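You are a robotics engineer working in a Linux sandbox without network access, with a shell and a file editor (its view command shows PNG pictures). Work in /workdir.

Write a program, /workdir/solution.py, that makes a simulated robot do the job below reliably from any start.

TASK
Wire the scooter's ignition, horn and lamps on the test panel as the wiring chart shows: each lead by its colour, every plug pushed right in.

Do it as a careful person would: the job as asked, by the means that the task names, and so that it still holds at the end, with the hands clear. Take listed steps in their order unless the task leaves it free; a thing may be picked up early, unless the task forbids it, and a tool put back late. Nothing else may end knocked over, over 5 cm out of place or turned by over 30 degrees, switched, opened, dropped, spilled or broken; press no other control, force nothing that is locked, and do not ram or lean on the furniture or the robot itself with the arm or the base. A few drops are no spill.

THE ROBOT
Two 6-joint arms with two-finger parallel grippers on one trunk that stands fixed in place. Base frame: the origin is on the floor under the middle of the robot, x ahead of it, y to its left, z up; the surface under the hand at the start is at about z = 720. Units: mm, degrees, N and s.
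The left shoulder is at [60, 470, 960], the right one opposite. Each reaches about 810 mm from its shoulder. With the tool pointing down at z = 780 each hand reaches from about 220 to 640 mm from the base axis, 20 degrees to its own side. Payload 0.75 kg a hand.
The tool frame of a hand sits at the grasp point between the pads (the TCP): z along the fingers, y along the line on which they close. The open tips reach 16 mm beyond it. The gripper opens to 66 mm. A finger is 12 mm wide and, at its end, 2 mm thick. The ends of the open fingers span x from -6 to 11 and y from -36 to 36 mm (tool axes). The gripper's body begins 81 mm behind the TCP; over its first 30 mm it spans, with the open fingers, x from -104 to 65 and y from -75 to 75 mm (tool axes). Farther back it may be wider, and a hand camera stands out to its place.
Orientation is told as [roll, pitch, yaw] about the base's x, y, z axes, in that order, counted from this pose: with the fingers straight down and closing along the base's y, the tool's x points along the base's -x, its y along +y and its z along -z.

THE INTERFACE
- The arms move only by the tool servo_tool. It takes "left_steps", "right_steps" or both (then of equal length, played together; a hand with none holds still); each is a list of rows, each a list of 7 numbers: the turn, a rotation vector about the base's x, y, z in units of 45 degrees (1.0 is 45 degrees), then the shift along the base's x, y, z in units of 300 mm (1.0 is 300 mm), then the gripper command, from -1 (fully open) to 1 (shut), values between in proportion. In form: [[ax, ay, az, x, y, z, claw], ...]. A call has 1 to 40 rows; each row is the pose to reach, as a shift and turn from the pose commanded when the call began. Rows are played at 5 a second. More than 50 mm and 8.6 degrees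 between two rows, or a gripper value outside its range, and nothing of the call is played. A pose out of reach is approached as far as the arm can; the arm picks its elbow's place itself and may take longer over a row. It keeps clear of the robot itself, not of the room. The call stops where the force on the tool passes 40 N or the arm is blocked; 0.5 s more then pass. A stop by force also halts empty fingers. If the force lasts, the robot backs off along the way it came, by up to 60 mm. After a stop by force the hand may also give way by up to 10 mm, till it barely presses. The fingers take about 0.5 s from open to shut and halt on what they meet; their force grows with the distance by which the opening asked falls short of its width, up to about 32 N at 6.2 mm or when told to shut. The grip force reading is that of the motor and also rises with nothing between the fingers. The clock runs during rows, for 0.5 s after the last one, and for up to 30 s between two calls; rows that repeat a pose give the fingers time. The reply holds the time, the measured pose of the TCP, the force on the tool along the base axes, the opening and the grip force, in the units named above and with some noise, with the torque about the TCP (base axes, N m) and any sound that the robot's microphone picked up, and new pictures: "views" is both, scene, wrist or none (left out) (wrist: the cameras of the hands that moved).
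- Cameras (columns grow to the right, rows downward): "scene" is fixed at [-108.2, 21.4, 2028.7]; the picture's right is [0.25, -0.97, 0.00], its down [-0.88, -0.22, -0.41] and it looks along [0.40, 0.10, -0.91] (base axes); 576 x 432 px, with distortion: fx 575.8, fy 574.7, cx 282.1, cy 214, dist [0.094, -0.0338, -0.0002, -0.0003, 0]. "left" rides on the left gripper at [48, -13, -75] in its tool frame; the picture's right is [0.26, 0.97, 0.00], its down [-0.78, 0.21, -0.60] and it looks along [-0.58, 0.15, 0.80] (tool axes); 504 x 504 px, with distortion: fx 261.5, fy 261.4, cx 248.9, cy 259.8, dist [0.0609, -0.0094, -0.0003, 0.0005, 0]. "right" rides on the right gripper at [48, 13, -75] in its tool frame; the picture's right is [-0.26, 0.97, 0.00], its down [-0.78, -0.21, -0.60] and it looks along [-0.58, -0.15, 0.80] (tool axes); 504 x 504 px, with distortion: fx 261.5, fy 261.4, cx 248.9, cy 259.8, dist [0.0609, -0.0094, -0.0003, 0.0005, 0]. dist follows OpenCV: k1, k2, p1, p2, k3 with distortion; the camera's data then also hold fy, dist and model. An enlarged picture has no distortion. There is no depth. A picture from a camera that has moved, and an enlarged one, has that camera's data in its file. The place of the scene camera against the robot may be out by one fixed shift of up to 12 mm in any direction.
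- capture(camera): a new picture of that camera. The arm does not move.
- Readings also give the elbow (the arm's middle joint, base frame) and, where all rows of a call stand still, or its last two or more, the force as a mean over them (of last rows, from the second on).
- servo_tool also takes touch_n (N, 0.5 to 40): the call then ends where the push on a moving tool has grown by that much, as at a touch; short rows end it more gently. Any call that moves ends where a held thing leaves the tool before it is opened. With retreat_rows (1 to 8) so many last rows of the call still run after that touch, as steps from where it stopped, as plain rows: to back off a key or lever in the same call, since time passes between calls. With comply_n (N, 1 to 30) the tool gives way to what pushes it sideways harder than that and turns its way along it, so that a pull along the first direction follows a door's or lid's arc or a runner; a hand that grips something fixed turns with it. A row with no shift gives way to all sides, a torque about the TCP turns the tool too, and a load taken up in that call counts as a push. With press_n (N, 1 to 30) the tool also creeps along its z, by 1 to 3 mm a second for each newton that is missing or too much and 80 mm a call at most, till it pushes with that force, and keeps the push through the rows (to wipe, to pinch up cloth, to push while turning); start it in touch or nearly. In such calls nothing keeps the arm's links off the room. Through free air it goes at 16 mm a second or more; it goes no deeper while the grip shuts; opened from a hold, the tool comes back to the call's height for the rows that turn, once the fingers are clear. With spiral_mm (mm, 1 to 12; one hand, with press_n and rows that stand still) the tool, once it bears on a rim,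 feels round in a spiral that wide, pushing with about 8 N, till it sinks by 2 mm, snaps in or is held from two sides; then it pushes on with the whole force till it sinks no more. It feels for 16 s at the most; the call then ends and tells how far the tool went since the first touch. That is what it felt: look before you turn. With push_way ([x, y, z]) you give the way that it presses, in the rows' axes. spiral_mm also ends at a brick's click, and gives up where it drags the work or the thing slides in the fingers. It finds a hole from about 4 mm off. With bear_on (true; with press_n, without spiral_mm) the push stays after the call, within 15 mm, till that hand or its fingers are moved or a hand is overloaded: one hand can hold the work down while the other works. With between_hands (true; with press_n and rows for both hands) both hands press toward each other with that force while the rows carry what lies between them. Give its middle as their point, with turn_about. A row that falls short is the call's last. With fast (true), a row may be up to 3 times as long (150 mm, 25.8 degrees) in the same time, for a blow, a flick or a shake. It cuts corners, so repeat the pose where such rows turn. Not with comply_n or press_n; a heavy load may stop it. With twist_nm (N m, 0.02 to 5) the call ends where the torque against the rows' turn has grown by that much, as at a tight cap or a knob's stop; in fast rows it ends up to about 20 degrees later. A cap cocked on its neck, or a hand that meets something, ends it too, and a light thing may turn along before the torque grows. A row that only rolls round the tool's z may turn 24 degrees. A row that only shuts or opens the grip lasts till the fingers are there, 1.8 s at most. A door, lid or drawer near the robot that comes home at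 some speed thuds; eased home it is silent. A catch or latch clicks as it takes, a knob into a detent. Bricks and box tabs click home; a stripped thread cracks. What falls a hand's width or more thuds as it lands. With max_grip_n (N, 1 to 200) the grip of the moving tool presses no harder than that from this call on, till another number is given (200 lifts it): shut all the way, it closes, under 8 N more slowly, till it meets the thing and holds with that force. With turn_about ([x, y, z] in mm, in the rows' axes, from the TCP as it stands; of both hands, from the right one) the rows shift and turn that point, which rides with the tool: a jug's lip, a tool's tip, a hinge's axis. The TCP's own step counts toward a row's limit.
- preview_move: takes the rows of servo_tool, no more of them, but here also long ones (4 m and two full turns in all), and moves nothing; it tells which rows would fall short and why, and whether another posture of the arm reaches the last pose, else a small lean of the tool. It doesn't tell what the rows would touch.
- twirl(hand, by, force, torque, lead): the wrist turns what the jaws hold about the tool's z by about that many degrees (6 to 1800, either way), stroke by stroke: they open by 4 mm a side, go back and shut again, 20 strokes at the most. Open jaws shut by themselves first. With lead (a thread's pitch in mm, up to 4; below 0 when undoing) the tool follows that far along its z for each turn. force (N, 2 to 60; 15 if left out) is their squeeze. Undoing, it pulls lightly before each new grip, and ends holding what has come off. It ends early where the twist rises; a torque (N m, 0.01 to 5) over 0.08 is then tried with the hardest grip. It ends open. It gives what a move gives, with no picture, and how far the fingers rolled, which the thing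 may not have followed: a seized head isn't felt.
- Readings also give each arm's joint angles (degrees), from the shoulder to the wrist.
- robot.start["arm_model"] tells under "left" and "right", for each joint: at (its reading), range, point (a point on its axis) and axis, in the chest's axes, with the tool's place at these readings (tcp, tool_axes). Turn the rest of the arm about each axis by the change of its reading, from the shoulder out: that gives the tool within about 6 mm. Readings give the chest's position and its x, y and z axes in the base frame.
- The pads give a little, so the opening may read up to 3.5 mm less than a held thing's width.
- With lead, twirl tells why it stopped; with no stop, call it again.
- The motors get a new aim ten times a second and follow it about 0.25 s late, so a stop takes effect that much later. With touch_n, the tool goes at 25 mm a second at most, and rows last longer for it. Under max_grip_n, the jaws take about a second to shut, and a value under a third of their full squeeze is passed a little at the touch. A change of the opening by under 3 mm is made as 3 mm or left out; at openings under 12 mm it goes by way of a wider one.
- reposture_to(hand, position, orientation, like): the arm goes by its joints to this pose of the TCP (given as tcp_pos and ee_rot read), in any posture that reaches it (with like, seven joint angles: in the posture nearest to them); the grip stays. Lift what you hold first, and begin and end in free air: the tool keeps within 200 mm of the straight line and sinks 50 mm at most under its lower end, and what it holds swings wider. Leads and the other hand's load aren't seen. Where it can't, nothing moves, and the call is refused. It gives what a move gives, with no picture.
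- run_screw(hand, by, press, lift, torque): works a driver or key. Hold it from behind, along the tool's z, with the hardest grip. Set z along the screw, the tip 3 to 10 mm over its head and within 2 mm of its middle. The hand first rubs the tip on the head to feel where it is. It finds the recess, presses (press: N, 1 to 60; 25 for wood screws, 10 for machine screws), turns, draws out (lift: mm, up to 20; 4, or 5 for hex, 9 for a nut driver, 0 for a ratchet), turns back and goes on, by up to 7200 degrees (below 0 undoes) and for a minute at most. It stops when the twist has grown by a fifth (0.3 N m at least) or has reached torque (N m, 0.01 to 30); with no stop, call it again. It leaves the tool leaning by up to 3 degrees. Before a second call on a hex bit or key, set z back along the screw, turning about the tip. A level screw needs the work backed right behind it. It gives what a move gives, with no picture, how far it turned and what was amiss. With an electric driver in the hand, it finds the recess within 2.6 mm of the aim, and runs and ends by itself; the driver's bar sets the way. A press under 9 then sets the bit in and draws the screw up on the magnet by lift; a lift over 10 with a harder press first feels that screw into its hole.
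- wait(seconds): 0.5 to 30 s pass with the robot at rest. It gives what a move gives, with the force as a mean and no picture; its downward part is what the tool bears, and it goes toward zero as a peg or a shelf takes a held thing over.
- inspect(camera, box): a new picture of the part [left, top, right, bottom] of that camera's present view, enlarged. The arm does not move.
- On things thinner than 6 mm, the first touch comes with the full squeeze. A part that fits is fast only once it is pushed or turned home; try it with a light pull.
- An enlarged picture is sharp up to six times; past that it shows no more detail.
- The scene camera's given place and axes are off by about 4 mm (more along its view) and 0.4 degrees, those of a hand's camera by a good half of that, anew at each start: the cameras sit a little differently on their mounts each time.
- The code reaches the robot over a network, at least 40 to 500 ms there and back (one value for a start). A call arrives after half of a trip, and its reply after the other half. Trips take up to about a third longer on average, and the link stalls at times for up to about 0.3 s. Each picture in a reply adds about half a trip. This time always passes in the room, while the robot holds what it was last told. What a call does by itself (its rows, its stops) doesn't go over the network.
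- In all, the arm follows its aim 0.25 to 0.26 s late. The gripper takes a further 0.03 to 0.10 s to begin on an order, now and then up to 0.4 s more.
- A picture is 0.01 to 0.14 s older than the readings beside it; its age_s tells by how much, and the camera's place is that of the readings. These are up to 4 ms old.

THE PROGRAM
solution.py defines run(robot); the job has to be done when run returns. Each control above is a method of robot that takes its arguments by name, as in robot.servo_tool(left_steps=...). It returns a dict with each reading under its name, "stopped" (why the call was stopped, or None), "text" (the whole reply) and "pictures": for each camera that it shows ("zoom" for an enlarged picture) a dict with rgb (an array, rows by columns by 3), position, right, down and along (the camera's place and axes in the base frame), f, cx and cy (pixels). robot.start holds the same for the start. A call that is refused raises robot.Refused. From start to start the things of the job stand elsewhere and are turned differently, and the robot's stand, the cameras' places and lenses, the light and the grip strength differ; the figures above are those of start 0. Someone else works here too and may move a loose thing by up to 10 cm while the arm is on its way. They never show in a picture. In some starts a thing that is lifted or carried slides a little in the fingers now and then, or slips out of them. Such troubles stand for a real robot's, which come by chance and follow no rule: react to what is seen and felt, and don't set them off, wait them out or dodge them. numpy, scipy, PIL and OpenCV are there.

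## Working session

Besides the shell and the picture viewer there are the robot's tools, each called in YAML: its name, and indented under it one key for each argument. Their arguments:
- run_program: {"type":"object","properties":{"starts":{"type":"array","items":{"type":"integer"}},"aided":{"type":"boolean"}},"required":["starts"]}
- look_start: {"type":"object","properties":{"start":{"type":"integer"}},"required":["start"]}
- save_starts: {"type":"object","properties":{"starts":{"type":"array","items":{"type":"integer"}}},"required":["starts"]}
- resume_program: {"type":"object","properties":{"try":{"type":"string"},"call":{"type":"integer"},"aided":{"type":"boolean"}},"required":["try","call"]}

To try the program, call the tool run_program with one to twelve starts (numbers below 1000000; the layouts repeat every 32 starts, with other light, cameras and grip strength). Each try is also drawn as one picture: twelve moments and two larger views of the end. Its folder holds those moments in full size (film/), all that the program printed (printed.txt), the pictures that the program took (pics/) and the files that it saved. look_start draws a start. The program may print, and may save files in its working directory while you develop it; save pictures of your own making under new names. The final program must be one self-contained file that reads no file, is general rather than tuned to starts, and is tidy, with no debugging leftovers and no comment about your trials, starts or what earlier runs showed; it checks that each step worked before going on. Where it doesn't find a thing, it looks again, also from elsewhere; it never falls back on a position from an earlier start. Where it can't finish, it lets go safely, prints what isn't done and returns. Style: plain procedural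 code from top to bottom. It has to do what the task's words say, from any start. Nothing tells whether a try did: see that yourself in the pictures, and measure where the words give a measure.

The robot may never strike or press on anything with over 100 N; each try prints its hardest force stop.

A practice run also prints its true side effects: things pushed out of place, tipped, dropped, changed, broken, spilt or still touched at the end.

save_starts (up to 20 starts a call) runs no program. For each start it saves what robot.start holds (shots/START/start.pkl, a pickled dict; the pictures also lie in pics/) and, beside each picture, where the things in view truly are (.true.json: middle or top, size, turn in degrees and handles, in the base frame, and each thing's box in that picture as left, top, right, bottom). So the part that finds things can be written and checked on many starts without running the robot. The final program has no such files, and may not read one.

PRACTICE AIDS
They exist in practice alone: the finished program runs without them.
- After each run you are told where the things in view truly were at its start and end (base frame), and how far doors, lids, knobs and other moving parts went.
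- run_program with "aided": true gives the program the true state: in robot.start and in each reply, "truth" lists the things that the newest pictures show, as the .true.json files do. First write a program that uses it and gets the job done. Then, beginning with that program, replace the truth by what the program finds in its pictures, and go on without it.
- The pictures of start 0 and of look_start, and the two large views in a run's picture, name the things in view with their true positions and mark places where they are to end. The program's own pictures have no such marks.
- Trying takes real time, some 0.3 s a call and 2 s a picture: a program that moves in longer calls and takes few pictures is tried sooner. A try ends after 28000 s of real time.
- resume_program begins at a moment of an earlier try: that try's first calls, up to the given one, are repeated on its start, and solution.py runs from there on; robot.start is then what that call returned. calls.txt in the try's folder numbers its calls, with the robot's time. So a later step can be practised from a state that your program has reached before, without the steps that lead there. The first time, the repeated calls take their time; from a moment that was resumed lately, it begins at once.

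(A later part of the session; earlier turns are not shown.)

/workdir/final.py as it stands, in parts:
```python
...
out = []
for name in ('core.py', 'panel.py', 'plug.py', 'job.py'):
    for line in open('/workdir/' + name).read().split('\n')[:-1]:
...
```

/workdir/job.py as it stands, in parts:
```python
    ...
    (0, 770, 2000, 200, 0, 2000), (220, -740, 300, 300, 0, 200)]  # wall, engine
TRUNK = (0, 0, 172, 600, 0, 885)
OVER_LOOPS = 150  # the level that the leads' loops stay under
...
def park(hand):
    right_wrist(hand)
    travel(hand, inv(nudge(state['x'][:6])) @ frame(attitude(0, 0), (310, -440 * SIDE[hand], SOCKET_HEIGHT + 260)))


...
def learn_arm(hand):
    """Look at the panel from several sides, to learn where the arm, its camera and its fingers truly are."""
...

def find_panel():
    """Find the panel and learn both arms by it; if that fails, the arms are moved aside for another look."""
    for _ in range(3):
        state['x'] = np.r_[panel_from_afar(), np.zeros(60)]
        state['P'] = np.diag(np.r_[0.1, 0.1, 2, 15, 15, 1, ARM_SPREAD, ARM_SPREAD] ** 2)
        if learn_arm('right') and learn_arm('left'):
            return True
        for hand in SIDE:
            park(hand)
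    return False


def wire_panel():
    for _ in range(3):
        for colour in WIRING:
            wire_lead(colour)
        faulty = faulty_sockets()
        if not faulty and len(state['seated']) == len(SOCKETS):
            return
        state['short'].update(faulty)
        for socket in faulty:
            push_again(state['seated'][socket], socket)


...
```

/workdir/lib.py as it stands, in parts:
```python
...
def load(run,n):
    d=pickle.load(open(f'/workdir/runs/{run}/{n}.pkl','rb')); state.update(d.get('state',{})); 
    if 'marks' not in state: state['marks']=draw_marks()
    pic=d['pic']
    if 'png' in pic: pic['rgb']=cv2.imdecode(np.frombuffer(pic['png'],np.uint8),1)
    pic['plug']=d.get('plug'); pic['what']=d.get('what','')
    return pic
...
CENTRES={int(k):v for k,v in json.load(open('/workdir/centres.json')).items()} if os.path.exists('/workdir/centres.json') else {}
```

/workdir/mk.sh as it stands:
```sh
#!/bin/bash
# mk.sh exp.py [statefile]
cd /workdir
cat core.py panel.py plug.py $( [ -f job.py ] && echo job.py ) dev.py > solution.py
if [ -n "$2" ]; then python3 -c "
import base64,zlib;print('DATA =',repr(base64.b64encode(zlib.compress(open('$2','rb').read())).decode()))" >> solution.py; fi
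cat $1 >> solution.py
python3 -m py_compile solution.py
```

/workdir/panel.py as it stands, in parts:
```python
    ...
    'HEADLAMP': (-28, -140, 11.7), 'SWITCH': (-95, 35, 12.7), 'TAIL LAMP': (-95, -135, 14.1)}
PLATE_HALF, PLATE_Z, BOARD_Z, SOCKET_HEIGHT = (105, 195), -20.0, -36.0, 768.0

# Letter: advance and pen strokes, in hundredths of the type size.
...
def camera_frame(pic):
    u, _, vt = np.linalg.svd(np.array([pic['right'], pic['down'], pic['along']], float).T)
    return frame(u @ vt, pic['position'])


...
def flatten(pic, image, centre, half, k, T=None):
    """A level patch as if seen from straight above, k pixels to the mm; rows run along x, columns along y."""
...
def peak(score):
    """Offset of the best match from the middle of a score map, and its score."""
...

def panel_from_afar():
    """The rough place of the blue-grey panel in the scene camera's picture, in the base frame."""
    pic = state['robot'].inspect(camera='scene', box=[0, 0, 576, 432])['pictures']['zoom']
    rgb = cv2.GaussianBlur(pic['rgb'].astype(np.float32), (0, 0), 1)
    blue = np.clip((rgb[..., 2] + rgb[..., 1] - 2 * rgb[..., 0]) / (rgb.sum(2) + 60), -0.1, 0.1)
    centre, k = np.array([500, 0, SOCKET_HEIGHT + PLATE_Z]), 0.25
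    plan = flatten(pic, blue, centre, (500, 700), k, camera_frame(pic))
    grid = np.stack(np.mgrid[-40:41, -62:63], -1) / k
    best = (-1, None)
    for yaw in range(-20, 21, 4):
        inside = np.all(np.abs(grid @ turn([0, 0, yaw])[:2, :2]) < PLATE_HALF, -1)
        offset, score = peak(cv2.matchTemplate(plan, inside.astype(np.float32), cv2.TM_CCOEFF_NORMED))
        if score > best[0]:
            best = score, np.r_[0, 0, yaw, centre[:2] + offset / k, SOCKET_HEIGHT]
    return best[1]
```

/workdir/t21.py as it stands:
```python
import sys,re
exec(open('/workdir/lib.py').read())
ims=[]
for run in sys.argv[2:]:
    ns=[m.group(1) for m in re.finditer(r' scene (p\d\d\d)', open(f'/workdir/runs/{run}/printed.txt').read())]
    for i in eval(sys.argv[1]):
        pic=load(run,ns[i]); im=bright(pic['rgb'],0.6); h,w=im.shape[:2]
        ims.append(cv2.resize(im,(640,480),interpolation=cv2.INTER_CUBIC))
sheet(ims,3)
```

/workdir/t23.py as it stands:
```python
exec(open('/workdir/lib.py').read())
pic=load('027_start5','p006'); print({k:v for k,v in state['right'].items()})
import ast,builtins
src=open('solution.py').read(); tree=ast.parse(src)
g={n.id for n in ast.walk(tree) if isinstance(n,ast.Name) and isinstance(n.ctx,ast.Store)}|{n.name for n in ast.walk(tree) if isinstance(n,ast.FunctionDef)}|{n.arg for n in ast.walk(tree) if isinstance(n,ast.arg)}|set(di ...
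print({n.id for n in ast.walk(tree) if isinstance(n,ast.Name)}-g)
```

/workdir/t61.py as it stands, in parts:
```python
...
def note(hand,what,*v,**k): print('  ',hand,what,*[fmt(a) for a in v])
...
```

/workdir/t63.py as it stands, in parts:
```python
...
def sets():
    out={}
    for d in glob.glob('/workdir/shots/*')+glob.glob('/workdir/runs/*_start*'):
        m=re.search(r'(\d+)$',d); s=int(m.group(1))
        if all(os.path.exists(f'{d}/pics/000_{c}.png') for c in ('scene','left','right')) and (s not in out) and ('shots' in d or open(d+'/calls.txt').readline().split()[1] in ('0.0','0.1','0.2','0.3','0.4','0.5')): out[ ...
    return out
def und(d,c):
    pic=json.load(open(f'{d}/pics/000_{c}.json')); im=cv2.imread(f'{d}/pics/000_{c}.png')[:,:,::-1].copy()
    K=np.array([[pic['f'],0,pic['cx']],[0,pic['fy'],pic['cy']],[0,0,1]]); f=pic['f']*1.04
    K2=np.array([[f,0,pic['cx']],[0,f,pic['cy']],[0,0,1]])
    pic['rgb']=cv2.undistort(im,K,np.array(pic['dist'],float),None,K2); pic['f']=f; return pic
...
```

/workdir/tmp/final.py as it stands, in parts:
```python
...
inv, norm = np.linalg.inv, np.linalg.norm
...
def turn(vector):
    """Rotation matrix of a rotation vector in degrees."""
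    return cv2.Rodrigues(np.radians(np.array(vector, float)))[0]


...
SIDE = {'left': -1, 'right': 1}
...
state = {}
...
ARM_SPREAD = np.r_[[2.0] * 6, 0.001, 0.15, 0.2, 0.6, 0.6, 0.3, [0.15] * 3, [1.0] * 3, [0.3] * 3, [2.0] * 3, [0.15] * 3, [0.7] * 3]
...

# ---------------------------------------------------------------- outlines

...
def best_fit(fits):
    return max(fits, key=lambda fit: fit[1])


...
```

```bash
cd /workdir; cp panel.py panel_v1.py; grep -n "def panel_from_afar" -A18 panel.py; python3 - <<'E'
s=open('panel.py').read()
a=s.index("def panel_from_afar():"); b=s.index("# ---------------------------------------------------------------- outlines")
new='''def panel_from_afar():
    """The rough place of the blue-grey panel in the base frame, by all three cameras. What the bluish trunk hides is left out."""
    centre, k, plan = np.array([500, 0, SOCKET_HEIGHT + PLATE_Z]), 0.25, 0
    for camera, shot in state['robot'].start['pictures'].items():
        pic = state['robot'].inspect(camera=camera, box=[0, 0, *shot['rgb'].shape[1::-1]])['pictures']['zoom']
        rgb = cv2.GaussianBlur(pic['rgb'].astype(np.float32), (0, 0), 1)
        blue = np.clip((rgb[..., 2] + rgb[..., 1] - 2 * rgb[..., 0]) / (rgb.sum(2) + 60), -0.1, 0.1)
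        view = flatten(pic, blue, centre, (500, 700), k, camera_frame(pic))
        x, _, z = pic['position']
        view[:int(k * (TRUNK_FRONT + max(TRUNK_FRONT - x, 0) * (TRUNK_TOP - centre[2]) / max(z - TRUNK_TOP, 1)))] = 0
        plan = plan + view
    grid = np.stack(np.mgrid[-40:41, -62:63], -1) / k
    fits = []
    for yaw in range(-20, 21, 4):
        inside = np.all(np.abs(grid @ turn([0, 0, yaw])[:2, :2]) < PLATE_HALF, -1)
        offset, score = peak(cv2.matchTemplate(plan, inside.astype(np.float32), cv2.TM_CCOEFF_NORMED))
        fits.append((np.r_[0, 0, yaw, centre[:2] + offset / k, SOCKET_HEIGHT], score - abs(yaw) / 250))
    return best_fit(fits)[0]


'''
s=s[:a]+new+s[b:]
s=s.replace("PLATE_HALF, PLATE_Z, BOARD_Z, SOCKET_HEIGHT = (105, 195), -20.0, -36.0, 768.0\n","PLATE_HALF, PLATE_Z, BOARD_Z = (105, 195), -20.0, -36.0\nSOCKET_HEIGHT, TRUNK_FRONT, TRUNK_TOP = 768.0, 172, 885  # in the base frame\n")
open('panel.py','w').write(s)
s=open('job.py').read()
s=s.replace("TRUNK = (0, 0, 172, 600, 0, 885)","TRUNK = (0, 0, TRUNK_FRONT, 600, 0, TRUNK_TOP)")
old=s[s.index("def find_panel():"):s.index("def wire_panel():")]
new='''def find_panel():
    """Find the panel and learn both arms by it. If that fails, look again from where the hands have got to, then with them moved aside."""
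    for attempt in range(5):
        state['x'] = np.r_[panel_from_afar(), np.zeros(60)]
        state['P'] = np.diag(np.r_[0.1, 0.1, 2, 15, 15, 1, ARM_SPREAD, ARM_SPREAD] ** 2)
        if learn_arm('right') and learn_arm('left'):
            return True
        for hand in SIDE if attempt % 2 else ():
            park(hand)
    return False


'''
s=s.replace(old,new)
open('job.py','w').write(s)
E
cat > t64.py <<'E'
exec(open('/workdir/t63.py').read().split("if __name__")[0])
class R:
    def inspect(self,camera,box):
        assert list(box[2:])==list(self.ps[camera]['rgb'].shape[1::-1]); return {'pictures':{'zoom':self.ps[camera]}}
r=R(); state['robot']=r; rows=[]
for s,d in sorted(sets().items()):
    r.ps={c:und(d,c) for c in ('scene','left','right')}; r.start={'pictures':r.ps}
    v=panel_from_afar(); rows.append([s,norm(v[3:5]-CENTRES[s%32]),abs(v[2])])
rows=np.array(rows); print(np.percentile(rows[:,1],[50,90,99,100]),np.unique(rows[:,2],return_counts=True),rows[(rows[:,1]>24)|(rows[:,2]>0)])
E
python3 t64.py; python3 -c "
import pickle
for s in (0,340512,700000):
    d=pickle.load(open(f'/workdir/shots/{s}/start.pkl','rb')); print({k:v['rgb'].shape for k,v in d['pictures'].items()})"
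```

```text
198:def panel_from_afar():
199-    """The rough place of the blue-grey panel in the scene camera's picture, in the base frame."""
200-    pic = state['robot'].inspect(camera='scene', box=[0, 0, 576, 432])['pictures']['zoom']
201-    rgb = cv2.GaussianBlur(pic['rgb'].astype(np.float32), (0, 0), 1)
202-    blue = np.clip((rgb[..., 2] + rgb[..., 1] - 2 * rgb[..., 0]) / (rgb.sum(2) + 60), -0.1, 0.1)
203-    centre, k = np.array([500, 0, SOCKET_HEIGHT + PLATE_Z]), 0.25
204-    plan = flatten(pic, blue, centre, (500, 700), k, camera_frame(pic))
205-    grid = np.stack(np.mgrid[-40:41, -62:63], -1) / k
206-    best = (-1, None)
207-    for yaw in range(-20, 21, 4):
208-        inside = np.all(np.abs(grid @ turn([0, 0, yaw])[:2, :2]) < PLATE_HALF, -1)
209-        offset, score = peak(cv2.matchTemplate(plan, inside.astype(np.float32), cv2.TM_CCOEFF_NORMED))
210-        if score > best[0]:
211-            best = score, np.r_[0, 0, yaw, centre[:2] + offset / k, SOCKET_HEIGHT]
212-    return best[1]
[  9.06  18.98 235.73 314.06] (array([ 0.,  4.,  8., 20.]), array([198,   3,   2,   1])) [[    38.       29.23      0.  ]
 [   305.       24.14      0.  ]
 [   318.       33.82      0.  ]
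 [   319.       26.36      4.  ]
 [   324.       26.95      4.  ]
 [   334.      269.88      8.  ]
 [159137.       28.47      0.  ]
 [340512.      241.59      8.  ]
 [700000.       46.35     20.  ]
 [700003.       24.12      0.  ]
 [700009.      314.06      0.  ]
 [700021.       28.9       0.  ]
 [700027.       27.07      4.  ]
 [700057.       27.07      0.  ]]
{'scene': (432, 576, 3), 'right': (504, 504, 3), 'left': (504, 504, 3)}
{'scene': (432, 576, 3), 'right': (504, 504, 3), 'left': (504, 504, 3)}
{'scene': (432, 576, 3), 'right': (504, 504, 3), 'left': (504, 504, 3)}Traceback (most recent call last):
  File "<stdin>", line 2, in <module>
ValueError: substring not found
```

```bash
cd /workdir; python3 - <<'E'
s=open('panel.py').read()
a=s.index("def panel_from_afar():")
new='''def panel_from_afar():
    """The rough place of the blue-grey panel in the base frame, by all three cameras. What the bluish trunk hides is left out."""
    centre, k, plan = np.array([500, 0, SOCKET_HEIGHT + PLATE_Z]), 0.25, 0
    for camera, shot in state['robot'].start['pictures'].items():
        pic = state['robot'].inspect(camera=camera, box=[0, 0, *shot['rgb'].shape[1::-1]])['pictures']['zoom']
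        rgb = cv2.GaussianBlur(pic['rgb'].astype(np.float32), (0, 0), 1)
        blue = np.clip((rgb[..., 2] + rgb[..., 1] - 2 * rgb[..., 0]) / (rgb.sum(2) + 60), -0.1, 0.1)
        view = flatten(pic, blue, centre, (500, 700), k, camera_frame(pic))
        x, _, z = pic['position']
        view[:int(k * (TRUNK_FRONT + max(TRUNK_FRONT - x, 0) * (TRUNK_TOP - centre[2]) / max(z - TRUNK_TOP, 1)))] = 0
        plan = plan + view
    grid = np.stack(np.mgrid[-40:41, -62:63], -1) / k
    fits = []
    for yaw in range(-20, 21, 4):
        inside = np.all(np.abs(grid @ turn([0, 0, yaw])[:2, :2]) < PLATE_HALF, -1)
        offset, score = peak(cv2.matchTemplate(plan, inside.astype(np.float32), cv2.TM_CCOEFF_NORMED))
        fits.append((np.r_[0, 0, yaw, centre[:2] + offset / k, SOCKET_HEIGHT], score - abs(yaw) / 250))
    return best_fit(fits)[0]
'''
s=s[:a]+new
old="PLATE_HALF, PLATE_Z, BOARD_Z, SOCKET_HEIGHT = (105, 195), -20.0, -36.0, 768.0\n"
assert old in s
s=s.replace(old,"PLATE_HALF, PLATE_Z, BOARD_Z = (105, 195), -20.0, -36.0\nSOCKET_HEIGHT, TRUNK_FRONT, TRUNK_TOP = 768.0, 172, 885  # in the base frame\n")
open('panel.py','w').write(s)
s=open('job.py').read()
s=s.replace("TRUNK = (0, 0, 172, 600, 0, 885)","TRUNK = (0, 0, TRUNK_FRONT, 600, 0, TRUNK_TOP)")
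old=s[s.index("def find_panel():"):s.index("def wire_panel():")]
new='''def find_panel():
    """Find the panel and learn both arms by it. If that fails, look again from where the hands have got to, then with them moved aside."""
    for attempt in range(5):
        state['x'] = np.r_[panel_from_afar(), np.zeros(60)]
        state['P'] = np.diag(np.r_[0.1, 0.1, 2, 15, 15, 1, ARM_SPREAD, ARM_SPREAD] ** 2)
        note('left', 'afar', state['x'][:6])  # DEBUG
        if learn_arm('right') and learn_arm('left'):
            return True
        for hand in SIDE if attempt % 2 else ():
            park(hand)
    return False


'''
s=s.replace(old,new)
open('job.py','w').write(s)
E
python3 t64.py; head -4 plug.py
```

```text
[ 8.23 16.46 25.83 27.5 ] (array([0., 4.]), array([187,  17])) [[     9.        9.24      4.  ]
 [    14.        7.39      4.  ]
 [    25.       10.59      4.  ]
 [    29.        8.42      4.  ]
 [    38.       17.74      4.  ]
 [    49.       25.84      0.  ]
 [   128.       13.68      4.  ]
 [   305.       26.26      0.  ]
 [   314.       14.17      4.  ]
 [   319.       27.5       0.  ]
 [   425.       12.36      4.  ]
 [   445.        8.04      4.  ]
 [   489.       20.54      4.  ]
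 [   497.       24.64      0.  ]
 [612046.        7.55      4.  ]
 [700000.       10.32      4.  ]
 [700009.       19.45      4.  ]
 [700014.        4.72      4.  ]
 [700021.       25.47      0.  ]
 [700029.        8.29      4.  ]
 [700038.        6.4       4.  ]
 [700057.       10.79      4.  ]]


# ---------------------------------------------------------------- outlines
```

```bash
cd /workdir; sed -i 's|score - abs(yaw) / 250|score - abs(yaw) / 100|' panel.py; python3 t64.py; ./mk.sh empty.py; python3 -m py_compile solution.py; python3 t23.py | tail -1; python3 -c "
print([(s,s%32) for s in (340512,384397,700000,700009,334,74238,700030,700013,954864,533042,226100,40277)])"
```

```text
[ 8.17 16.46 25.83 27.5 ] (array([0.]), array([204])) [[    49.       25.84      0.  ]
 [   305.       26.26      0.  ]
 [   319.       27.5       0.  ]
 [   489.       25.12      0.  ]
 [   497.       24.64      0.  ]
 [700021.       25.47      0.  ]]
{'Rotation', 'cv2', 'gaussian_filter1d', 'np', 'reason', 'zlib', 'pickle', 'base64'}
[(340512, 0), (384397, 13), (700000, 0), (700009, 9), (334, 14), (74238, 30), (700030, 30), (700013, 13), (954864, 16), (533042, 18), (226100, 20), (40277, 21)]
```

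run_program:
  starts: [340512,384397,700000,700009,334,74238,700030,700013,954864,533042,226100,40277]

```text
start 340512: the program ran to its end; ended at 953 s after 589 calls; force stops 0; side effects: none; picture: runs/051_start340512/film.png
truly, at the start (base frame, mm): red lead middle [487.0, 461.0, 735.0]; red plug middle [462.0, 378.0, 739.0], turned -1.0 degrees; red plug middle [510.0, 377.0, 739.0], turned -1.0 degrees; yellow lead middle [397.0, 463.0, 735.0]; yellow plug middle [372.0, 379.0, 739.0], turned -1.0 degrees; yellow plug middle [420.0, 379.0, 739.0], turned -1.0 degrees; white lead middle [307.0, 464.0, 735.0]; white plug middle [282.0, 381.0, 739.0], turned -1.0 degrees; white plug middle [330.0, 380.0, 739.0], turned -1.0 degrees; green lead middle [476.0, -207.0, 735.0]; green plug middle [452.0, -123.0, 739.0], turned -1.0 degrees; green plug middle [500.0, -124.0, 739.0], turned -1.0 degrees; blue lead middle [386.0, -206.0, 735.0]; blue plug middle [362.0, -122.0, 739.0], turned -1.0 degrees; blue plug middle [410.0, -122.0, 739.0], turned -1.0 degrees; purple lead middle [295.0, -204.0, 735.0]
truly, at the end (base frame, mm): red lead middle [437.0, 253.0, 834.0]; red plug middle [399.0, 291.0, 779.0], turned -154.0 degrees; red plug middle [397.0, 191.0, 779.0], turned -118.0 degrees; yellow lead middle [376.0, 274.0, 852.0]; yellow plug middle [330.0, 245.0, 779.0], turned -137.0 degrees; yellow plug middle [398.0, 251.0, 779.0], turned -162.0 degrees; white lead middle [394.0, 209.0, 832.0]; white plug middle [330.0, 205.0, 779.0], turned -138.0 degrees; white plug middle [397.0, 151.0, 779.0], turned -150.0 degrees; green lead middle [368.0, 105.0, 788.0]; green plug middle [396.0, 79.0, 779.0], turned 27.0 degrees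; green plug middle [329.0, 165.0, 779.0], turned -118.0 degrees; blue lead middle [391.0, 68.0, 827.0]; blue plug middle [328.0, 125.0, 779.0], turned -124.0 degrees; blue plug middle [394.0, -11.0, 778.0], turned 28.0 degrees; purple lead middle [367.0, 54.0, 813.0]

start 384397: the program ran to its end; ended at 1176 s after 769 calls; force stops 0; side effects: none; picture: runs/051_start384397/film.png
truly, at the start (base frame, mm): red lead middle [626.0, 432.0, 735.0]; red plug middle [604.0, 348.0, 739.0], turned 1.0 degrees; red plug middle [652.0, 349.0, 739.0], turned 1.0 degrees; yellow lead middle [536.0, 431.0, 735.0]; yellow plug middle [514.0, 347.0, 739.0], turned 1.0 degrees; yellow plug middle [562.0, 348.0, 739.0], turned 1.0 degrees; white lead middle [446.0, 429.0, 735.0]; white plug middle [424.0, 345.0, 739.0], turned 1.0 degrees; white plug middle [472.0, 346.0, 739.0], turned 1.0 degrees; green lead middle [636.0, -236.0, 735.0]; green plug middle [610.0, -153.0, 739.0], turned 1.0 degrees; green plug middle [658.0, -152.0, 739.0], turned 1.0 degrees; blue lead middle [546.0, -237.0, 735.0]; blue plug middle [520.0, -154.0, 739.0], turned 1.0 degrees; blue plug middle [568.0, -153.0, 739.0], turned 1.0 degrees; purple lead middle [455.0, -239.0, 735.0]
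truly, at the end (base frame, mm): red lead middle [584.0, 217.0, 831.0]; red plug middle [541.0, 257.0, 779.0], turned -163.0 degrees; red plug middle [543.0, 158.0, 779.0], turned -133.0 degrees; yellow lead middle [520.0, 239.0, 851.0]; yellow plug middle [474.0, 209.0, 779.0], turned -172.0 degrees; yellow plug middle [542.0, 217.0, 779.0], turned -160.0 degrees; white lead middle [537.0, 163.0, 805.0]; white plug middle [474.0, 169.0, 779.0], turned 81.0 degrees; white plug middle [543.0, 118.0, 779.0], turned -157.0 degrees; green lead middle [507.0, 64.0, 793.0]; green plug middle [544.0, 45.0, 779.0], turned 17.0 degrees; green plug middle [475.0, 129.0, 779.0], turned 174.0 degrees; blue lead middle [539.0, 32.0, 825.0]; blue plug middle [476.0, 89.0, 779.0], turned -143.0 degrees; blue plug middle [546.0, -45.0, 779.0], turned 18.0 degrees; purple lead middle [517.0, 23.0, 838.0]

start 700000: the program ran to its end; ended at 945 s after 592 calls; force stops 0; side effects: none; picture: runs/051_start700000/film.png
truly, at the start (base frame, mm): red lead middle [487.0, 461.0, 735.0]; red plug middle [462.0, 378.0, 739.0], turned -1.0 degrees; red plug middle [510.0, 377.0, 739.0], turned -1.0 degrees; yellow lead middle [397.0, 463.0, 735.0]; yellow plug middle [372.0, 379.0, 739.0], turned -1.0 degrees; yellow plug middle [420.0, 379.0, 739.0], turned -1.0 degrees; white lead middle [307.0, 464.0, 735.0]; white plug middle [282.0, 381.0, 739.0], turned -1.0 degrees; white plug middle [330.0, 380.0, 739.0], turned -1.0 degrees; green lead middle [476.0, -207.0, 735.0]; green plug middle [452.0, -123.0, 739.0], turned -1.0 degrees; green plug middle [500.0, -124.0, 739.0], turned -1.0 degrees; blue lead middle [386.0, -206.0, 735.0]; blue plug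 middle [362.0, -122.0, 739.0], turned -1.0 degrees; blue plug middle [410.0, -122.0, 739.0], turned -1.0 degrees; purple lead middle [295.0, -204.0, 735.0]
truly, at the end (base frame, mm): red lead middle [440.0, 249.0, 830.0]; red plug middle [399.0, 291.0, 778.0], turned -152.0 degrees; red plug middle [397.0, 191.0, 779.0], turned -123.0 degrees; yellow lead middle [376.0, 274.0, 852.0]; yellow plug middle [330.0, 245.0, 779.0], turned -135.0 degrees; yellow plug middle [398.0, 251.0, 779.0], turned -160.0 degrees; white lead middle [394.0, 205.0, 818.0]; white plug middle [330.0, 205.0, 779.0], turned 124.0 degrees; white plug middle [397.0, 151.0, 779.0], turned -154.0 degrees; green lead middle [368.0, 104.0, 788.0]; green plug middle [396.0, 79.0, 779.0], turned 27.0 degrees; green plug middle [329.0, 165.0, 779.0], turned -118.0 degrees; blue lead middle [393.0, 69.0, 812.0]; blue plug middle [328.0, 125.0, 779.0], turned -168.0 degrees; blue plug middle [394.0, -11.0, 779.0], turned 17.0 degrees; purple lead middle [364.0, 54.0, 804.0]

start 700009: the program ran to its end; ended at 1123 s after 571 calls; force stops 0; side effects: none; picture: runs/051_start700009/film.png
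truly, at the start (base frame, mm): red lead middle [570.0, 427.0, 735.0]; red plug middle [547.0, 343.0, 739.0], turned 1.0 degrees; red plug middle [595.0, 344.0, 739.0], turned 1.0 degrees; yellow lead middle [480.0, 426.0, 735.0]; yellow plug middle [457.0, 342.0, 739.0], turned 1.0 degrees; yellow plug middle [505.0, 343.0, 739.0], turned 1.0 degrees; white lead middle [389.0, 425.0, 735.0]; white plug middle [367.0, 341.0, 739.0], turned 1.0 degrees; white plug middle [415.0, 342.0, 739.0], turned 1.0 degrees; green lead middle [576.0, -241.0, 735.0]; green plug middle [551.0, -158.0, 739.0], turned 1.0 degrees; green plug middle [599.0, -157.0, 739.0], turned 1.0 degrees; blue lead middle [486.0, -242.0, 735.0]; blue plug middle [461.0, -159.0, 739.0], turned 1.0 degrees; blue plug middle [509.0, -158.0, 739.0], turned 1.0 degrees; purple lead middle [395.0, -243.0, 735.0]
truly, at the end (base frame, mm): red lead middle [529.0, 213.0, 829.0]; red plug middle [486.0, 253.0, 779.0], turned -160.0 degrees; red plug middle [487.0, 153.0, 779.0], turned -119.0 degrees; yellow lead middle [464.0, 235.0, 851.0]; yellow plug middle [418.0, 206.0, 779.0], turned -171.0 degrees; yellow plug middle [486.0, 213.0, 779.0], turned -157.0 degrees; white lead middle [481.0, 164.0, 809.0]; white plug middle [419.0, 166.0, 779.0], turned 108.0 degrees; white plug middle [487.0, 114.0, 779.0], turned -157.0 degrees; green lead middle [456.0, 65.0, 787.0]; green plug middle [488.0, 41.0, 778.0], turned 18.0 degrees; green plug middle [419.0, 126.0, 779.0], turned -141.0 degrees; blue lead middle [484.0, 30.0, 821.0]; blue plug middle [419.0, 86.0, 779.0], turned -156.0 degrees; blue plug middle [489.0, -49.0, 779.0], turned 20.0 degrees; purple lead middle [463.0, 15.0, 834.0]

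start 334: the program ran to its end; ended at 1302 s after 630 calls; force stops 0; side effects: none; picture: runs/051_start334/film.png
truly, at the start (base frame, mm): red lead middle [475.0, 480.0, 735.0]; red plug middle [452.0, 396.0, 739.0], turned 1.0 degrees; red plug middle [500.0, 397.0, 739.0], turned 1.0 degrees; yellow lead middle [385.0, 479.0, 735.0]; yellow plug middle [362.0, 395.0, 739.0], turned 1.0 degrees; yellow plug middle [410.0, 396.0, 739.0], turned 1.0 degrees; white lead middle [294.0, 477.0, 735.0]; white plug middle [272.0, 393.0, 739.0], turned 1.0 degrees; white plug middle [320.0, 394.0, 739.0], turned 1.0 degrees; green lead middle [486.0, -188.0, 735.0]; green plug middle [459.0, -105.0, 739.0], turned 1.0 degrees; green plug middle [507.0, -104.0, 739.0], turned 1.0 degrees; blue lead middle [396.0, -189.0, 735.0]; blue plug middle [369.0, -106.0, 739.0], turned 1.0 degrees; blue plug middle [417.0, -105.0, 739.0], turned 1.0 degrees; purple lead middle [305.0, -191.0, 735.0]
truly, at the end (base frame, mm): red lead middle [431.0, 270.0, 831.0]; red plug middle [391.0, 306.0, 779.0], turned -143.0 degrees; red plug middle [393.0, 206.0, 779.0], turned -115.0 degrees; yellow lead middle [369.0, 288.0, 852.0]; yellow plug middle [324.0, 258.0, 779.0], turned -144.0 degrees; yellow plug middle [392.0, 266.0, 779.0], turned -157.0 degrees; white lead middle [394.0, 216.0, 828.0]; white plug middle [324.0, 218.0, 779.0], turned 170.0 degrees; white plug middle [393.0, 166.0, 779.0], turned -158.0 degrees; green lead middle [366.0, 119.0, 788.0]; green plug middle [394.0, 94.0, 779.0], turned 33.0 degrees; green plug middle [325.0, 178.0, 779.0], turned -112.0 degrees; blue lead middle [387.0, 81.0, 833.0]; blue plug middle [326.0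, 138.0, 779.0], turned -101.0 degrees; blue plug middle [396.0, 4.0, 779.0], turned 27.0 degrees; purple lead middle [324.0, 88.0, 782.0]

start 74238: the program ran to its end; ended at 1414 s after 773 calls; force stops 0; side effects: none; picture: runs/051_start74238/film.png
truly, at the start (base frame, mm): red lead middle [635.0, 439.0, 735.0]; red plug middle [609.0, 355.0, 739.0], turned -1.0 degrees; red plug middle [657.0, 355.0, 739.0], turned -1.0 degrees; yellow lead middle [545.0, 440.0, 735.0]; yellow plug middle [519.0, 357.0, 739.0], turned -1.0 degrees; yellow plug middle [567.0, 356.0, 739.0], turned -1.0 degrees; white lead middle [454.0, 441.0, 735.0]; white plug middle [429.0, 358.0, 739.0], turned -1.0 degrees; white plug middle [477.0, 357.0, 739.0], turned -1.0 degrees; green lead middle [625.0, -230.0, 735.0]; green plug middle [601.0, -146.0, 739.0], turned -1.0 degrees; green plug middle [649.0, -146.0, 739.0], turned -1.0 degrees; blue lead middle [535.0, -228.0, 735.0]; blue plug middle [511.0, -144.0, 739.0], turned -1.0 degrees; blue plug middle [559.0, -145.0, 739.0], turned -1.0 degrees; purple lead middle [444.0, -227.0, 735.0]
truly, at the end (base frame, mm): red lead middle [587.0, 227.0, 828.0]; red plug middle [545.0, 269.0, 779.0], turned -163.0 degrees; red plug middle [544.0, 169.0, 779.0], turned -128.0 degrees; yellow lead middle [523.0, 253.0, 850.0]; yellow plug middle [476.0, 223.0, 779.0], turned -169.0 degrees; yellow plug middle [544.0, 229.0, 779.0], turned -159.0 degrees; white lead middle [542.0, 184.0, 820.0]; white plug middle [476.0, 183.0, 779.0], turned 140.0 degrees; white plug middle [543.0, 129.0, 778.0], turned -158.0 degrees; green lead middle [512.0, 80.0, 788.0]; green plug middle [542.0, 57.0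, 779.0], turned 24.0 degrees; green plug middle [475.0, 143.0, 779.0], turned -135.0 degrees; blue lead middle [539.0, 45.0, 822.0]; blue plug middle [475.0, 103.0, 779.0], turned -163.0 degrees; blue plug middle [541.0, -33.0, 779.0], turned 16.0 degrees; purple lead middle [517.0, 32.0, 832.0]

start 700030: the program ran to its end; ended at 1295 s after 762 calls; force stops 0; side effects: none; picture: runs/051_start700030/film.png
truly, at the start (base frame, mm): red lead middle [635.0, 438.0, 735.0]; red plug middle [610.0, 355.0, 739.0], turned -1.0 degrees; red plug middle [658.0, 354.0, 739.0], turned -1.0 degrees; yellow lead middle [545.0, 440.0, 735.0]; yellow plug middle [520.0, 356.0, 739.0], turned -1.0 degrees; yellow plug middle [568.0, 356.0, 739.0], turned -1.0 degrees; white lead middle [454.0, 441.0, 735.0]; white plug middle [430.0, 358.0, 739.0], turned -1.0 degrees; white plug middle [478.0, 357.0, 739.0], turned -1.0 degrees; green lead middle [625.0, -230.0, 735.0]; green plug middle [601.0, -146.0, 739.0], turned -1.0 degrees; green plug middle [649.0, -147.0, 739.0], turned -1.0 degrees; blue lead middle [535.0, -229.0, 735.0]; blue plug middle [511.0, -145.0, 739.0], turned -1.0 degrees; blue plug middle [559.0, -145.0, 739.0], turned -1.0 degrees; purple lead middle [444.0, -227.0, 735.0]
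truly, at the end (base frame, mm): red lead middle [583.0, 227.0, 838.0]; red plug middle [545.0, 266.0, 779.0], turned -162.0 degrees; red plug middle [543.0, 166.0, 779.0], turned -130.0 degrees; yellow lead middle [522.0, 248.0, 852.0]; yellow plug middle [476.0, 220.0, 779.0], turned -171.0 degrees; yellow plug middle [544.0, 226.0, 779.0], turned -160.0 degrees; white lead middle [527.0, 175.0, 798.0]; white plug middle [475.0, 180.0, 778.0], turned 96.0 degrees; white plug middle [542.0, 126.0, 779.0], turned -159.0 degrees; green lead middle [512.0, 78.0, 788.0]; green plug middle [541.0, 54.0, 779.0], turned 27.0 degrees; green plug middle [475.0, 140.0, 779.0], turned -132.0 degrees; blue lead middle [537.0, 43.0, 824.0]; blue plug middle [474.0, 100.0, 779.0], turned -162.0 degrees; blue plug middle [540.0, -36.0, 779.0], turned 21.0 degrees; purple lead middle [516.0, 30.0, 834.0]

start 700013: the program ran to its end; ended at 1249 s after 801 calls; force stops 1, the hardest at 40 N; side effects: none; picture: runs/051_start700013/film.png
truly, at the start (base frame, mm): red lead middle [626.0, 432.0, 735.0]; red plug middle [604.0, 348.0, 739.0], turned 1.0 degrees; red plug middle [652.0, 349.0, 739.0], turned 1.0 degrees; yellow lead middle [536.0, 431.0, 735.0]; yellow plug middle [514.0, 347.0, 739.0], turned 1.0 degrees; yellow plug middle [562.0, 348.0, 739.0], turned 1.0 degrees; white lead middle [446.0, 429.0, 735.0]; white plug middle [424.0, 345.0, 739.0], turned 1.0 degrees; white plug middle [472.0, 346.0, 739.0], turned 1.0 degrees; green lead middle [636.0, -236.0, 735.0]; green plug middle [610.0, -153.0, 739.0], turned 1.0 degrees; green plug middle [658.0, -152.0, 739.0], turned 1.0 degrees; blue lead middle [546.0, -237.0, 735.0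]; blue plug middle [520.0, -154.0, 739.0], turned 1.0 degrees; blue plug middle [568.0, -153.0, 739.0], turned 1.0 degrees; purple lead middle [455.0, -239.0, 735.0]
truly, at the end (base frame, mm): red lead middle [584.0, 217.0, 831.0]; red plug middle [541.0, 258.0, 779.0], turned -167.0 degrees; red plug middle [542.0, 158.0, 779.0], turned -128.0 degrees; yellow lead middle [519.0, 240.0, 851.0]; yellow plug middle [474.0, 210.0, 779.0], turned -175.0 degrees; yellow plug middle [542.0, 218.0, 779.0], turned -158.0 degrees; white lead middle [536.0, 163.0, 806.0]; white plug middle [474.0, 170.0, 778.0], turned 80.0 degrees; white plug middle [543.0, 118.0, 779.0], turned -156.0 degrees; green lead middle [509.0, 63.0, 793.0]; green plug middle [544.0, 46.0, 779.0], turned 23.0 degrees; green plug middle [475.0, 130.0, 779.0], turned 176.0 degrees; blue lead middle [541.0, 34.0, 818.0]; blue plug middle [475.0, 90.0, 779.0], turned 180.0 degrees; blue plug middle [545.0, -44.0, 779.0], turned 23.0 degrees; purple lead middle [516.0, 18.0, 839.0]

start 954864: the program ran to its end; ended at 1190 s after 727 calls; force stops 0; side effects: none; picture: runs/051_start954864/film.png
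truly, at the start (base frame, mm): red lead middle [580.0, 422.0, 735.0]; red plug middle [557.0, 338.0, 739.0], turned 0.0 degrees; red plug middle [605.0, 339.0, 739.0], turned 0.0 degrees; yellow lead middle [491.0, 422.0, 735.0]; yellow plug middle [467.0, 338.0, 739.0], turned 0.0 degrees; yellow plug middle [515.0, 338.0, 739.0], turned 0.0 degrees; white lead middle [400.0, 422.0, 735.0]; white plug middle [377.0, 338.0, 739.0], turned 0.0 degrees; white plug middle [425.0, 338.0, 739.0], turned 0.0 degrees; green lead middle [581.0, -246.0, 735.0]; green plug middle [556.0, -163.0, 739.0], turned 0.0 degrees; green plug middle [604.0, -162.0, 739.0], turned 0.0 degrees; blue lead middle [491.0, -246.0, 735.0]; blue plug middle [466.0, -163.0, 739.0], turned 0.0 degrees; blue plug middle [514.0, -163.0, 739.0], turned 0.0 degrees; purple lead middle [400.0, -247.0, 735.0]
truly, at the end (base frame, mm): red lead middle [533.0, 208.0, 836.0]; red plug middle [493.0, 249.0, 778.0], turned -156.0 degrees; red plug middle [494.0, 149.0, 779.0], turned -130.0 degrees; yellow lead middle [471.0, 230.0, 852.0]; yellow plug middle [426.0, 202.0, 779.0], turned -167.0 degrees; yellow plug middle [493.0, 209.0, 779.0], turned -158.0 degrees; white lead middle [486.0, 151.0, 805.0]; white plug middle [426.0, 161.0, 778.0], turned 59.0 degrees; white plug middle [494.0, 109.0, 779.0], turned -157.0 degrees; green lead middle [463.0, 58.0, 789.0]; green plug middle [494.0, 37.0, 779.0], turned 26.0 degrees; green plug middle [426.0, 121.0, 779.0], turned -158.0 degrees; blue lead middle [491.0, 25.0, 816.0]; blue plug middle [426.0, 81.0, 779.0], turned 178.0 degrees; blue plug middle [494.0, -53.0, 779.0], turned 18.0 degrees; purple lead middle [467.0, 9.0, 838.0]

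start 533042: the program ran to its end; ended at 957 s after 594 calls; force stops 0; side effects: none; picture: runs/051_start533042/film.png
truly, at the start (base frame, mm): red lead middle [526.0, 476.0, 735.0]; red plug middle [503.0, 392.0, 739.0], turned 0.0 degrees; red plug middle [551.0, 392.0, 739.0], turned 0.0 degrees; yellow lead middle [436.0, 476.0, 735.0]; yellow plug middle [413.0, 392.0, 739.0], turned 0.0 degrees; yellow plug middle [461.0, 392.0, 739.0], turned 0.0 degrees; white lead middle [346.0, 475.0, 735.0]; white plug middle [323.0, 391.0, 739.0], turned 0.0 degrees; white plug middle [371.0, 392.0, 739.0], turned 0.0 degrees; green lead middle [529.0, -192.0, 735.0]; green plug middle [504.0, -109.0, 739.0], turned 0.0 degrees; green plug middle [552.0, -109.0, 739.0], turned 0.0 degrees; blue lead middle [439.0, -193.0, 735.0]; blue plug middle [414.0, -109.0, 739.0], turned 0.0 degrees; blue plug middle [462.0, -109.0, 739.0], turned 0.0 degrees; purple lead middle [348.0, -193.0, 735.0]
truly, at the end (base frame, mm): red lead middle [480.0, 267.0, 833.0]; red plug middle [440.0, 304.0, 779.0], turned -160.0 degrees; red plug middle [441.0, 204.0, 779.0], turned -115.0 degrees; yellow lead middle [421.0, 286.0, 850.0]; yellow plug middle [373.0, 257.0, 779.0], turned -172.0 degrees; yellow plug middle [441.0, 264.0, 779.0], turned -163.0 degrees; white lead middle [437.0, 222.0, 830.0]; white plug middle [373.0, 217.0, 779.0], turned -154.0 degrees; white plug middle [441.0, 164.0, 779.0], turned -153.0 degrees; green lead middle [412.0, 115.0, 788.0]; green plug middle [442.0, 92.0, 779.0], turned 29.0 degrees; green plug middle [373.0, 176.0, 779.0], turned -136.0 degrees; blue lead middle [438.0, 80.0, 824.0]; blue plug middle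 [374.0, 136.0, 779.0], turned -151.0 degrees; blue plug middle [442.0, 2.0, 779.0], turned 23.0 degrees; purple lead middle [418.0, 69.0, 827.0]

start 226100: the program ran to its end; ended at 1306 s after 672 calls; force stops 0; side effects: none; picture: runs/051_start226100/film.png
truly, at the start (base frame, mm): red lead middle [574.0, 440.0, 735.0]; red plug middle [550.0, 357.0, 739.0], turned 0.0 degrees; red plug middle [598.0, 357.0, 739.0], turned 0.0 degrees; yellow lead middle [485.0, 441.0, 735.0]; yellow plug middle [460.0, 357.0, 739.0], turned 0.0 degrees; yellow plug middle [508.0, 357.0, 739.0], turned 0.0 degrees; white lead middle [394.0, 441.0, 735.0]; white plug middle [370.0, 357.0, 739.0], turned 0.0 degrees; white plug middle [418.0, 357.0, 739.0], turned 0.0 degrees; green lead middle [572.0, -228.0, 735.0]; green plug middle [548.0, -144.0, 739.0], turned 0.0 degrees; green plug middle [596.0, -144.0, 739.0], turned 0.0 degrees; blue lead middle [482.0, -228.0, 735.0]; blue plug middle [458.0, -144.0, 739.0], turned 0.0 degrees; blue plug middle [506.0, -144.0, 739.0], turned 0.0 degrees; purple lead middle [391.0, -227.0, 735.0]
truly, at the end (base frame, mm): red lead middle [526.0, 229.0, 833.0]; red plug middle [487.0, 267.0, 779.0], turned -167.0 degrees; red plug middle [486.0, 167.0, 779.0], turned -120.0 degrees; yellow lead middle [465.0, 248.0, 851.0]; yellow plug middle [419.0, 220.0, 779.0], turned -166.0 degrees; yellow plug middle [486.0, 227.0, 779.0], turned -162.0 degrees; white lead middle [484.0, 184.0, 830.0]; white plug middle [418.0, 180.0, 779.0], turned -164.0 degrees; white plug middle [486.0, 127.0, 779.0], turned -156.0 degrees; green lead middle [455.0, 77.0, 788.0]; green plug middle [486.0, 55.0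, 779.0], turned 25.0 degrees; green plug middle [418.0, 140.0, 779.0], turned -147.0 degrees; blue lead middle [483.0, 44.0, 819.0]; blue plug middle [418.0, 100.0, 779.0], turned -168.0 degrees; blue plug middle [485.0, -35.0, 779.0], turned 21.0 degrees; purple lead middle [461.0, 29.0, 831.0]

start 40277: the program ran to its end; ended at 1377 s after 743 calls; force stops 0; side effects: none; picture: runs/051_start40277/film.png
truly, at the start (base frame, mm): red lead middle [583.0, 462.0, 735.0]; red plug middle [559.0, 378.0, 739.0], turned 0.0 degrees; red plug middle [607.0, 378.0, 739.0], turned 0.0 degrees; yellow lead middle [493.0, 461.0, 735.0]; yellow plug middle [469.0, 378.0, 739.0], turned 0.0 degrees; yellow plug middle [517.0, 378.0, 739.0], turned 0.0 degrees; white lead middle [402.0, 461.0, 735.0]; white plug middle [379.0, 378.0, 739.0], turned 0.0 degrees; white plug middle [427.0, 378.0, 739.0], turned 0.0 degrees; green lead middle [583.0, -207.0, 735.0]; green plug middle [558.0, -123.0, 739.0], turned 0.0 degrees; green plug middle [606.0, -123.0, 739.0], turned 0.0 degrees; blue lead middle [493.0, -207.0, 735.0]; blue plug middle [468.0, -123.0, 739.0], turned 0.0 degrees; blue plug middle [516.0, -123.0, 739.0], turned 0.0 degrees; purple lead middle [402.0, -207.0, 735.0]
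truly, at the end (base frame, mm): red lead middle [535.0, 251.0, 833.0]; red plug middle [495.0, 288.0, 779.0], turned -167.0 degrees; red plug middle [495.0, 188.0, 779.0], turned -123.0 degrees; yellow lead middle [474.0, 271.0, 850.0]; yellow plug middle [427.0, 241.0, 779.0], turned -168.0 degrees; yellow plug middle [495.0, 248.0, 779.0], turned -157.0 degrees; white lead middle [493.0, 206.0, 830.0]; white plug middle [427.0, 201.0, 779.0], turned -165.0 degrees; white plug middle [495.0, 148.0, 779.0], turned -153.0 degrees; green lead middle [466.0, 99.0, 789.0]; green plug middle [495.0, 76.0, 779.0], turned 30.0 degrees; green plug middle [427.0, 161.0, 779.0], turned -140.0 degrees; blue lead middle [490.0, 65.0, 827.0]; blue plug middle [427.0, 121.0, 779.0], turned -147.0 degrees; blue plug middle [495.0, -14.0, 779.0], turned 22.0 degrees; purple lead middle [469.0, 50.0, 837.0]
```

```bash
cd /workdir; cp job.py job_v15.py; for d in runs/051_*; do echo == $d $(( ${d##*start} % 32 )); grep -E "RESULT|STOP  |SHORT|FLIPPED|LOST|ACROSS|Not done|unseen| panel | rest | tow |afar" $d/printed.txt | grep -vE "RESULT.* True (-0\.[0-9]+|0\.0[0-9])$" | cut -c1-170; done; python3 t21.py "[-1]" $(cd runs; ls -d 051_*)
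```

```text
== runs/051_start226100 20
   0.0 l afar  [0.0 0.0 0.0 478.8 110.1 768.0] | -104 207 270 q -26 -1 96 0 86 -26 g 66.0
1298.4 l unseen  () | -67 132 180 q -32 8 103 -3 56 2 g 65.7
== runs/051_start334 14
   0.0 l afar  [0.0 0.0 0.0 392.7 152.3 768.0] | -95 268 290 q -12 -22 112 0 90 -12 g 65.9
1027.1 r ACROSS  | -66 -54 48 q 54 47 78 68 37 -101 g 12.6
RESULT purple SWITCH TAIL True 1.74
RESULT purple TAIL LAMP TAIL False None
1136.0 l panel p157 35 [0.0 -0.0 0.9 394.9 143.3 767.8] | -113 55 141 q -52 6 113 2 62 0 g 65.5
RESULT purple TAIL LAMP TAIL False None
1156.8 l panel p161 35 [0.0 -0.0 0.9 394.9 143.2 767.8] | -114 54 141 q -52 6 113 2 62 0 g 65.5
1172.4 l unseen  () | -66 132 192 q -37 -11 123 3 53 -1 g 65.5
RESULT purple TAIL LAMP TAIL False None
1195.9 l panel p179 35 [0.0 -0.0 0.9 395.0 143.0 767.9] | -114 54 141 q -52 6 113 2 62 0 g 65.5
RESULT purple TAIL LAMP TAIL False None
1217.1 l panel p183 34 [0.0 -0.0 0.9 394.8 143.0 767.9] | -113 54 141 q -52 6 113 2 62 0 g 65.5
1233.0 l unseen  () | -66 132 191 q -37 -11 124 2 53 0 g 65.5
RESULT purple TAIL LAMP TAIL False None
1256.8 l panel p201 35 [0.1 -0.0 0.9 394.8 142.9 768.0] | -114 54 143 q -52 5 113 2 62 0 g 65.5
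RESULT purple TAIL LAMP TAIL False None
1277.8 l panel p205 35 [0.0 -0.0 0.9 394.7 143.0 768.0] | -115 54 142 q -52 5 113 2 62 0 g 65.5
1293.6 l unseen  () | -66 131 193 q -37 -11 123 2 53 -1 g 65.5
Not done: the purple plug in SWITCH TAIL may not be right in.
Not done: there is no purple plug in TAIL LAMP TAIL.
== runs/051_start340512 0
   0.0 l afar  [0.0 0.0 0.0 396.2 136.1 768.0] | -72 197 262 q -27 -11 108 0 84 -27 g 66.1
RESULT red COIL IGN True 0.82
 948.3 l unseen  () | -64 131 186 q -36 -7 120 -1 55 3 g 65.8
== runs/051_start384397 13
   0.0 l afar  [0.0 0.0 0.0 542.6 101.4 768.0] | -204 215 304 q -29 -7 96 0 92 -29 g 66.1
RESULT white COIL STOP True 0.10
 595.2 l rest  8.40 ([-150.0 80.0 -28.5], 124.27) | -123 -32 13 q -53 45 75 15 52 -14 g 12.6
 607.9 l panel p114 31 [-0.1 0.1 0.8 549.2 94.5 768.0] | -110 50 144 q -42 32 72 4 78 -2 g 65.5
RESULT purple SWITCH TAIL True 1.48
1171.6 l unseen  () | -68 133 179 q -32 18 89 4 61 -2 g 65.8
Not done: the purple plug in SWITCH TAIL may not be right in.
== runs/051_start40277 21
   0.0 l afar  [0.0 0.0 0.0 492.3 130.1 768.0] | -73 264 242 q -12 3 96 0 82 -12 g 65.9
1371.9 l unseen  () | -70 -11 184 q -47 28 71 10 78 -73 g 65.7
== runs/051_start533042 18
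   0.0 l afar  [0.0 0.0 0.0 445.4 146.1 768.0] | -127 212 250 q -23 -14 113 0 82 -23 g 66.0
 953.1 l unseen  () | -69 -10 187 q -52 20 85 13 75 -73 g 65.3
== runs/051_start700000 0
   0.0 l afar  [0.0 0.0 0.0 395.6 135.3 768.0] | -91 248 305 q -20 -18 107 0 93 -20 g 66.0
 940.6 l unseen  () | -64 133 184 q -36 -6 120 -1 55 3 g 66.0
== runs/051_start700009 9
   0.0 l afar  [0.0 0.0 0.0 480.4 110.9 768.0] | -131 184 272 q -31 -3 98 0 87 -31 g 66.1
1115.8 l unseen  () | -64 131 181 q -33 9 100 -5 57 1 g 65.8
== runs/051_start700013 13
   0.0 l afar  [0.0 0.0 0.0 534.7 84.9 768.0] | -175 248 264 q -24 -5 101 0 85 -24 g 66.1
 629.4 l rest  8.77 ([-150.0 80.0 -28.5], 124.27) | -133 -25 17 q -53 37 94 27 27 -27 g 12.6
 644.2 l panel p113 33 [-0.0 0.1 0.9 548.8 94.3 767.7] | -112 53 140 q -42 32 73 4 78 -2 g 66.1
 903.7 l rest  31.44 ([-150.0 -40.0 -28.5], 146.49) | -127 -48 12 q -52 47 70 8 54 -25 g 12.6
 916.1 l panel p146 33 [-0.0 0.1 0.8 548.1 93.9 767.7] | -109 46 150 q -42 32 71 3 78 -2 g 65.8
1013.5 r STOP  [-0.8 -1.9 2.7] stopped in row 4 (right hand): the force on the tool passed its limit at 40 N (the readings are from | -85 -16 16 q 61 59 71 -108 31 129 g 
RESULT purple SWITCH TAIL True 0.94
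1244.2 l unseen  () | -70 131 181 q -32 18 88 4 62 -2 g 65.8
== runs/051_start700030 30
   0.0 l afar  [0.0 0.0 0.0 544.5 101.1 768.0] | -94 228 233 q -20 12 86 0 83 -20 g 65.9
1290.2 l unseen  () | -70 -13 184 q -48 39 52 14 83 -72 g 65.6
== runs/051_start74238 30
   0.0 l afar  [0.0 0.0 0.0 547.9 105.2 768.0] | -219 214 214 q -29 -7 113 0 75 -29 g 66.0
RESULT green HORN HORN True 0.46
 862.8 l LOST  | -125 -28 20 q -45 64 38 -8 96 -3 g 21.2
 869.1 l panel p121 35 [-0.0 -0.0 -0.3 540.1 111.4 767.5] | -111 54 145 q -40 28 79 -1 72 -1 g 66.0
1406.9 l unseen  () | -68 128 182 q -29 15 92 -1 57 -2 g 66.0
== runs/051_start954864 16
   0.0 l afar  [0.0 0.0 0.0 495.6 87.0 768.0] | -104 176 215 q -32 8 95 0 78 -32 g 66.1
RESULT purple SWITCH TAIL True 2.07
1185.2 l unseen  () | -65 132 182 q -32 11 98 -6 59 2 g 65.8
```

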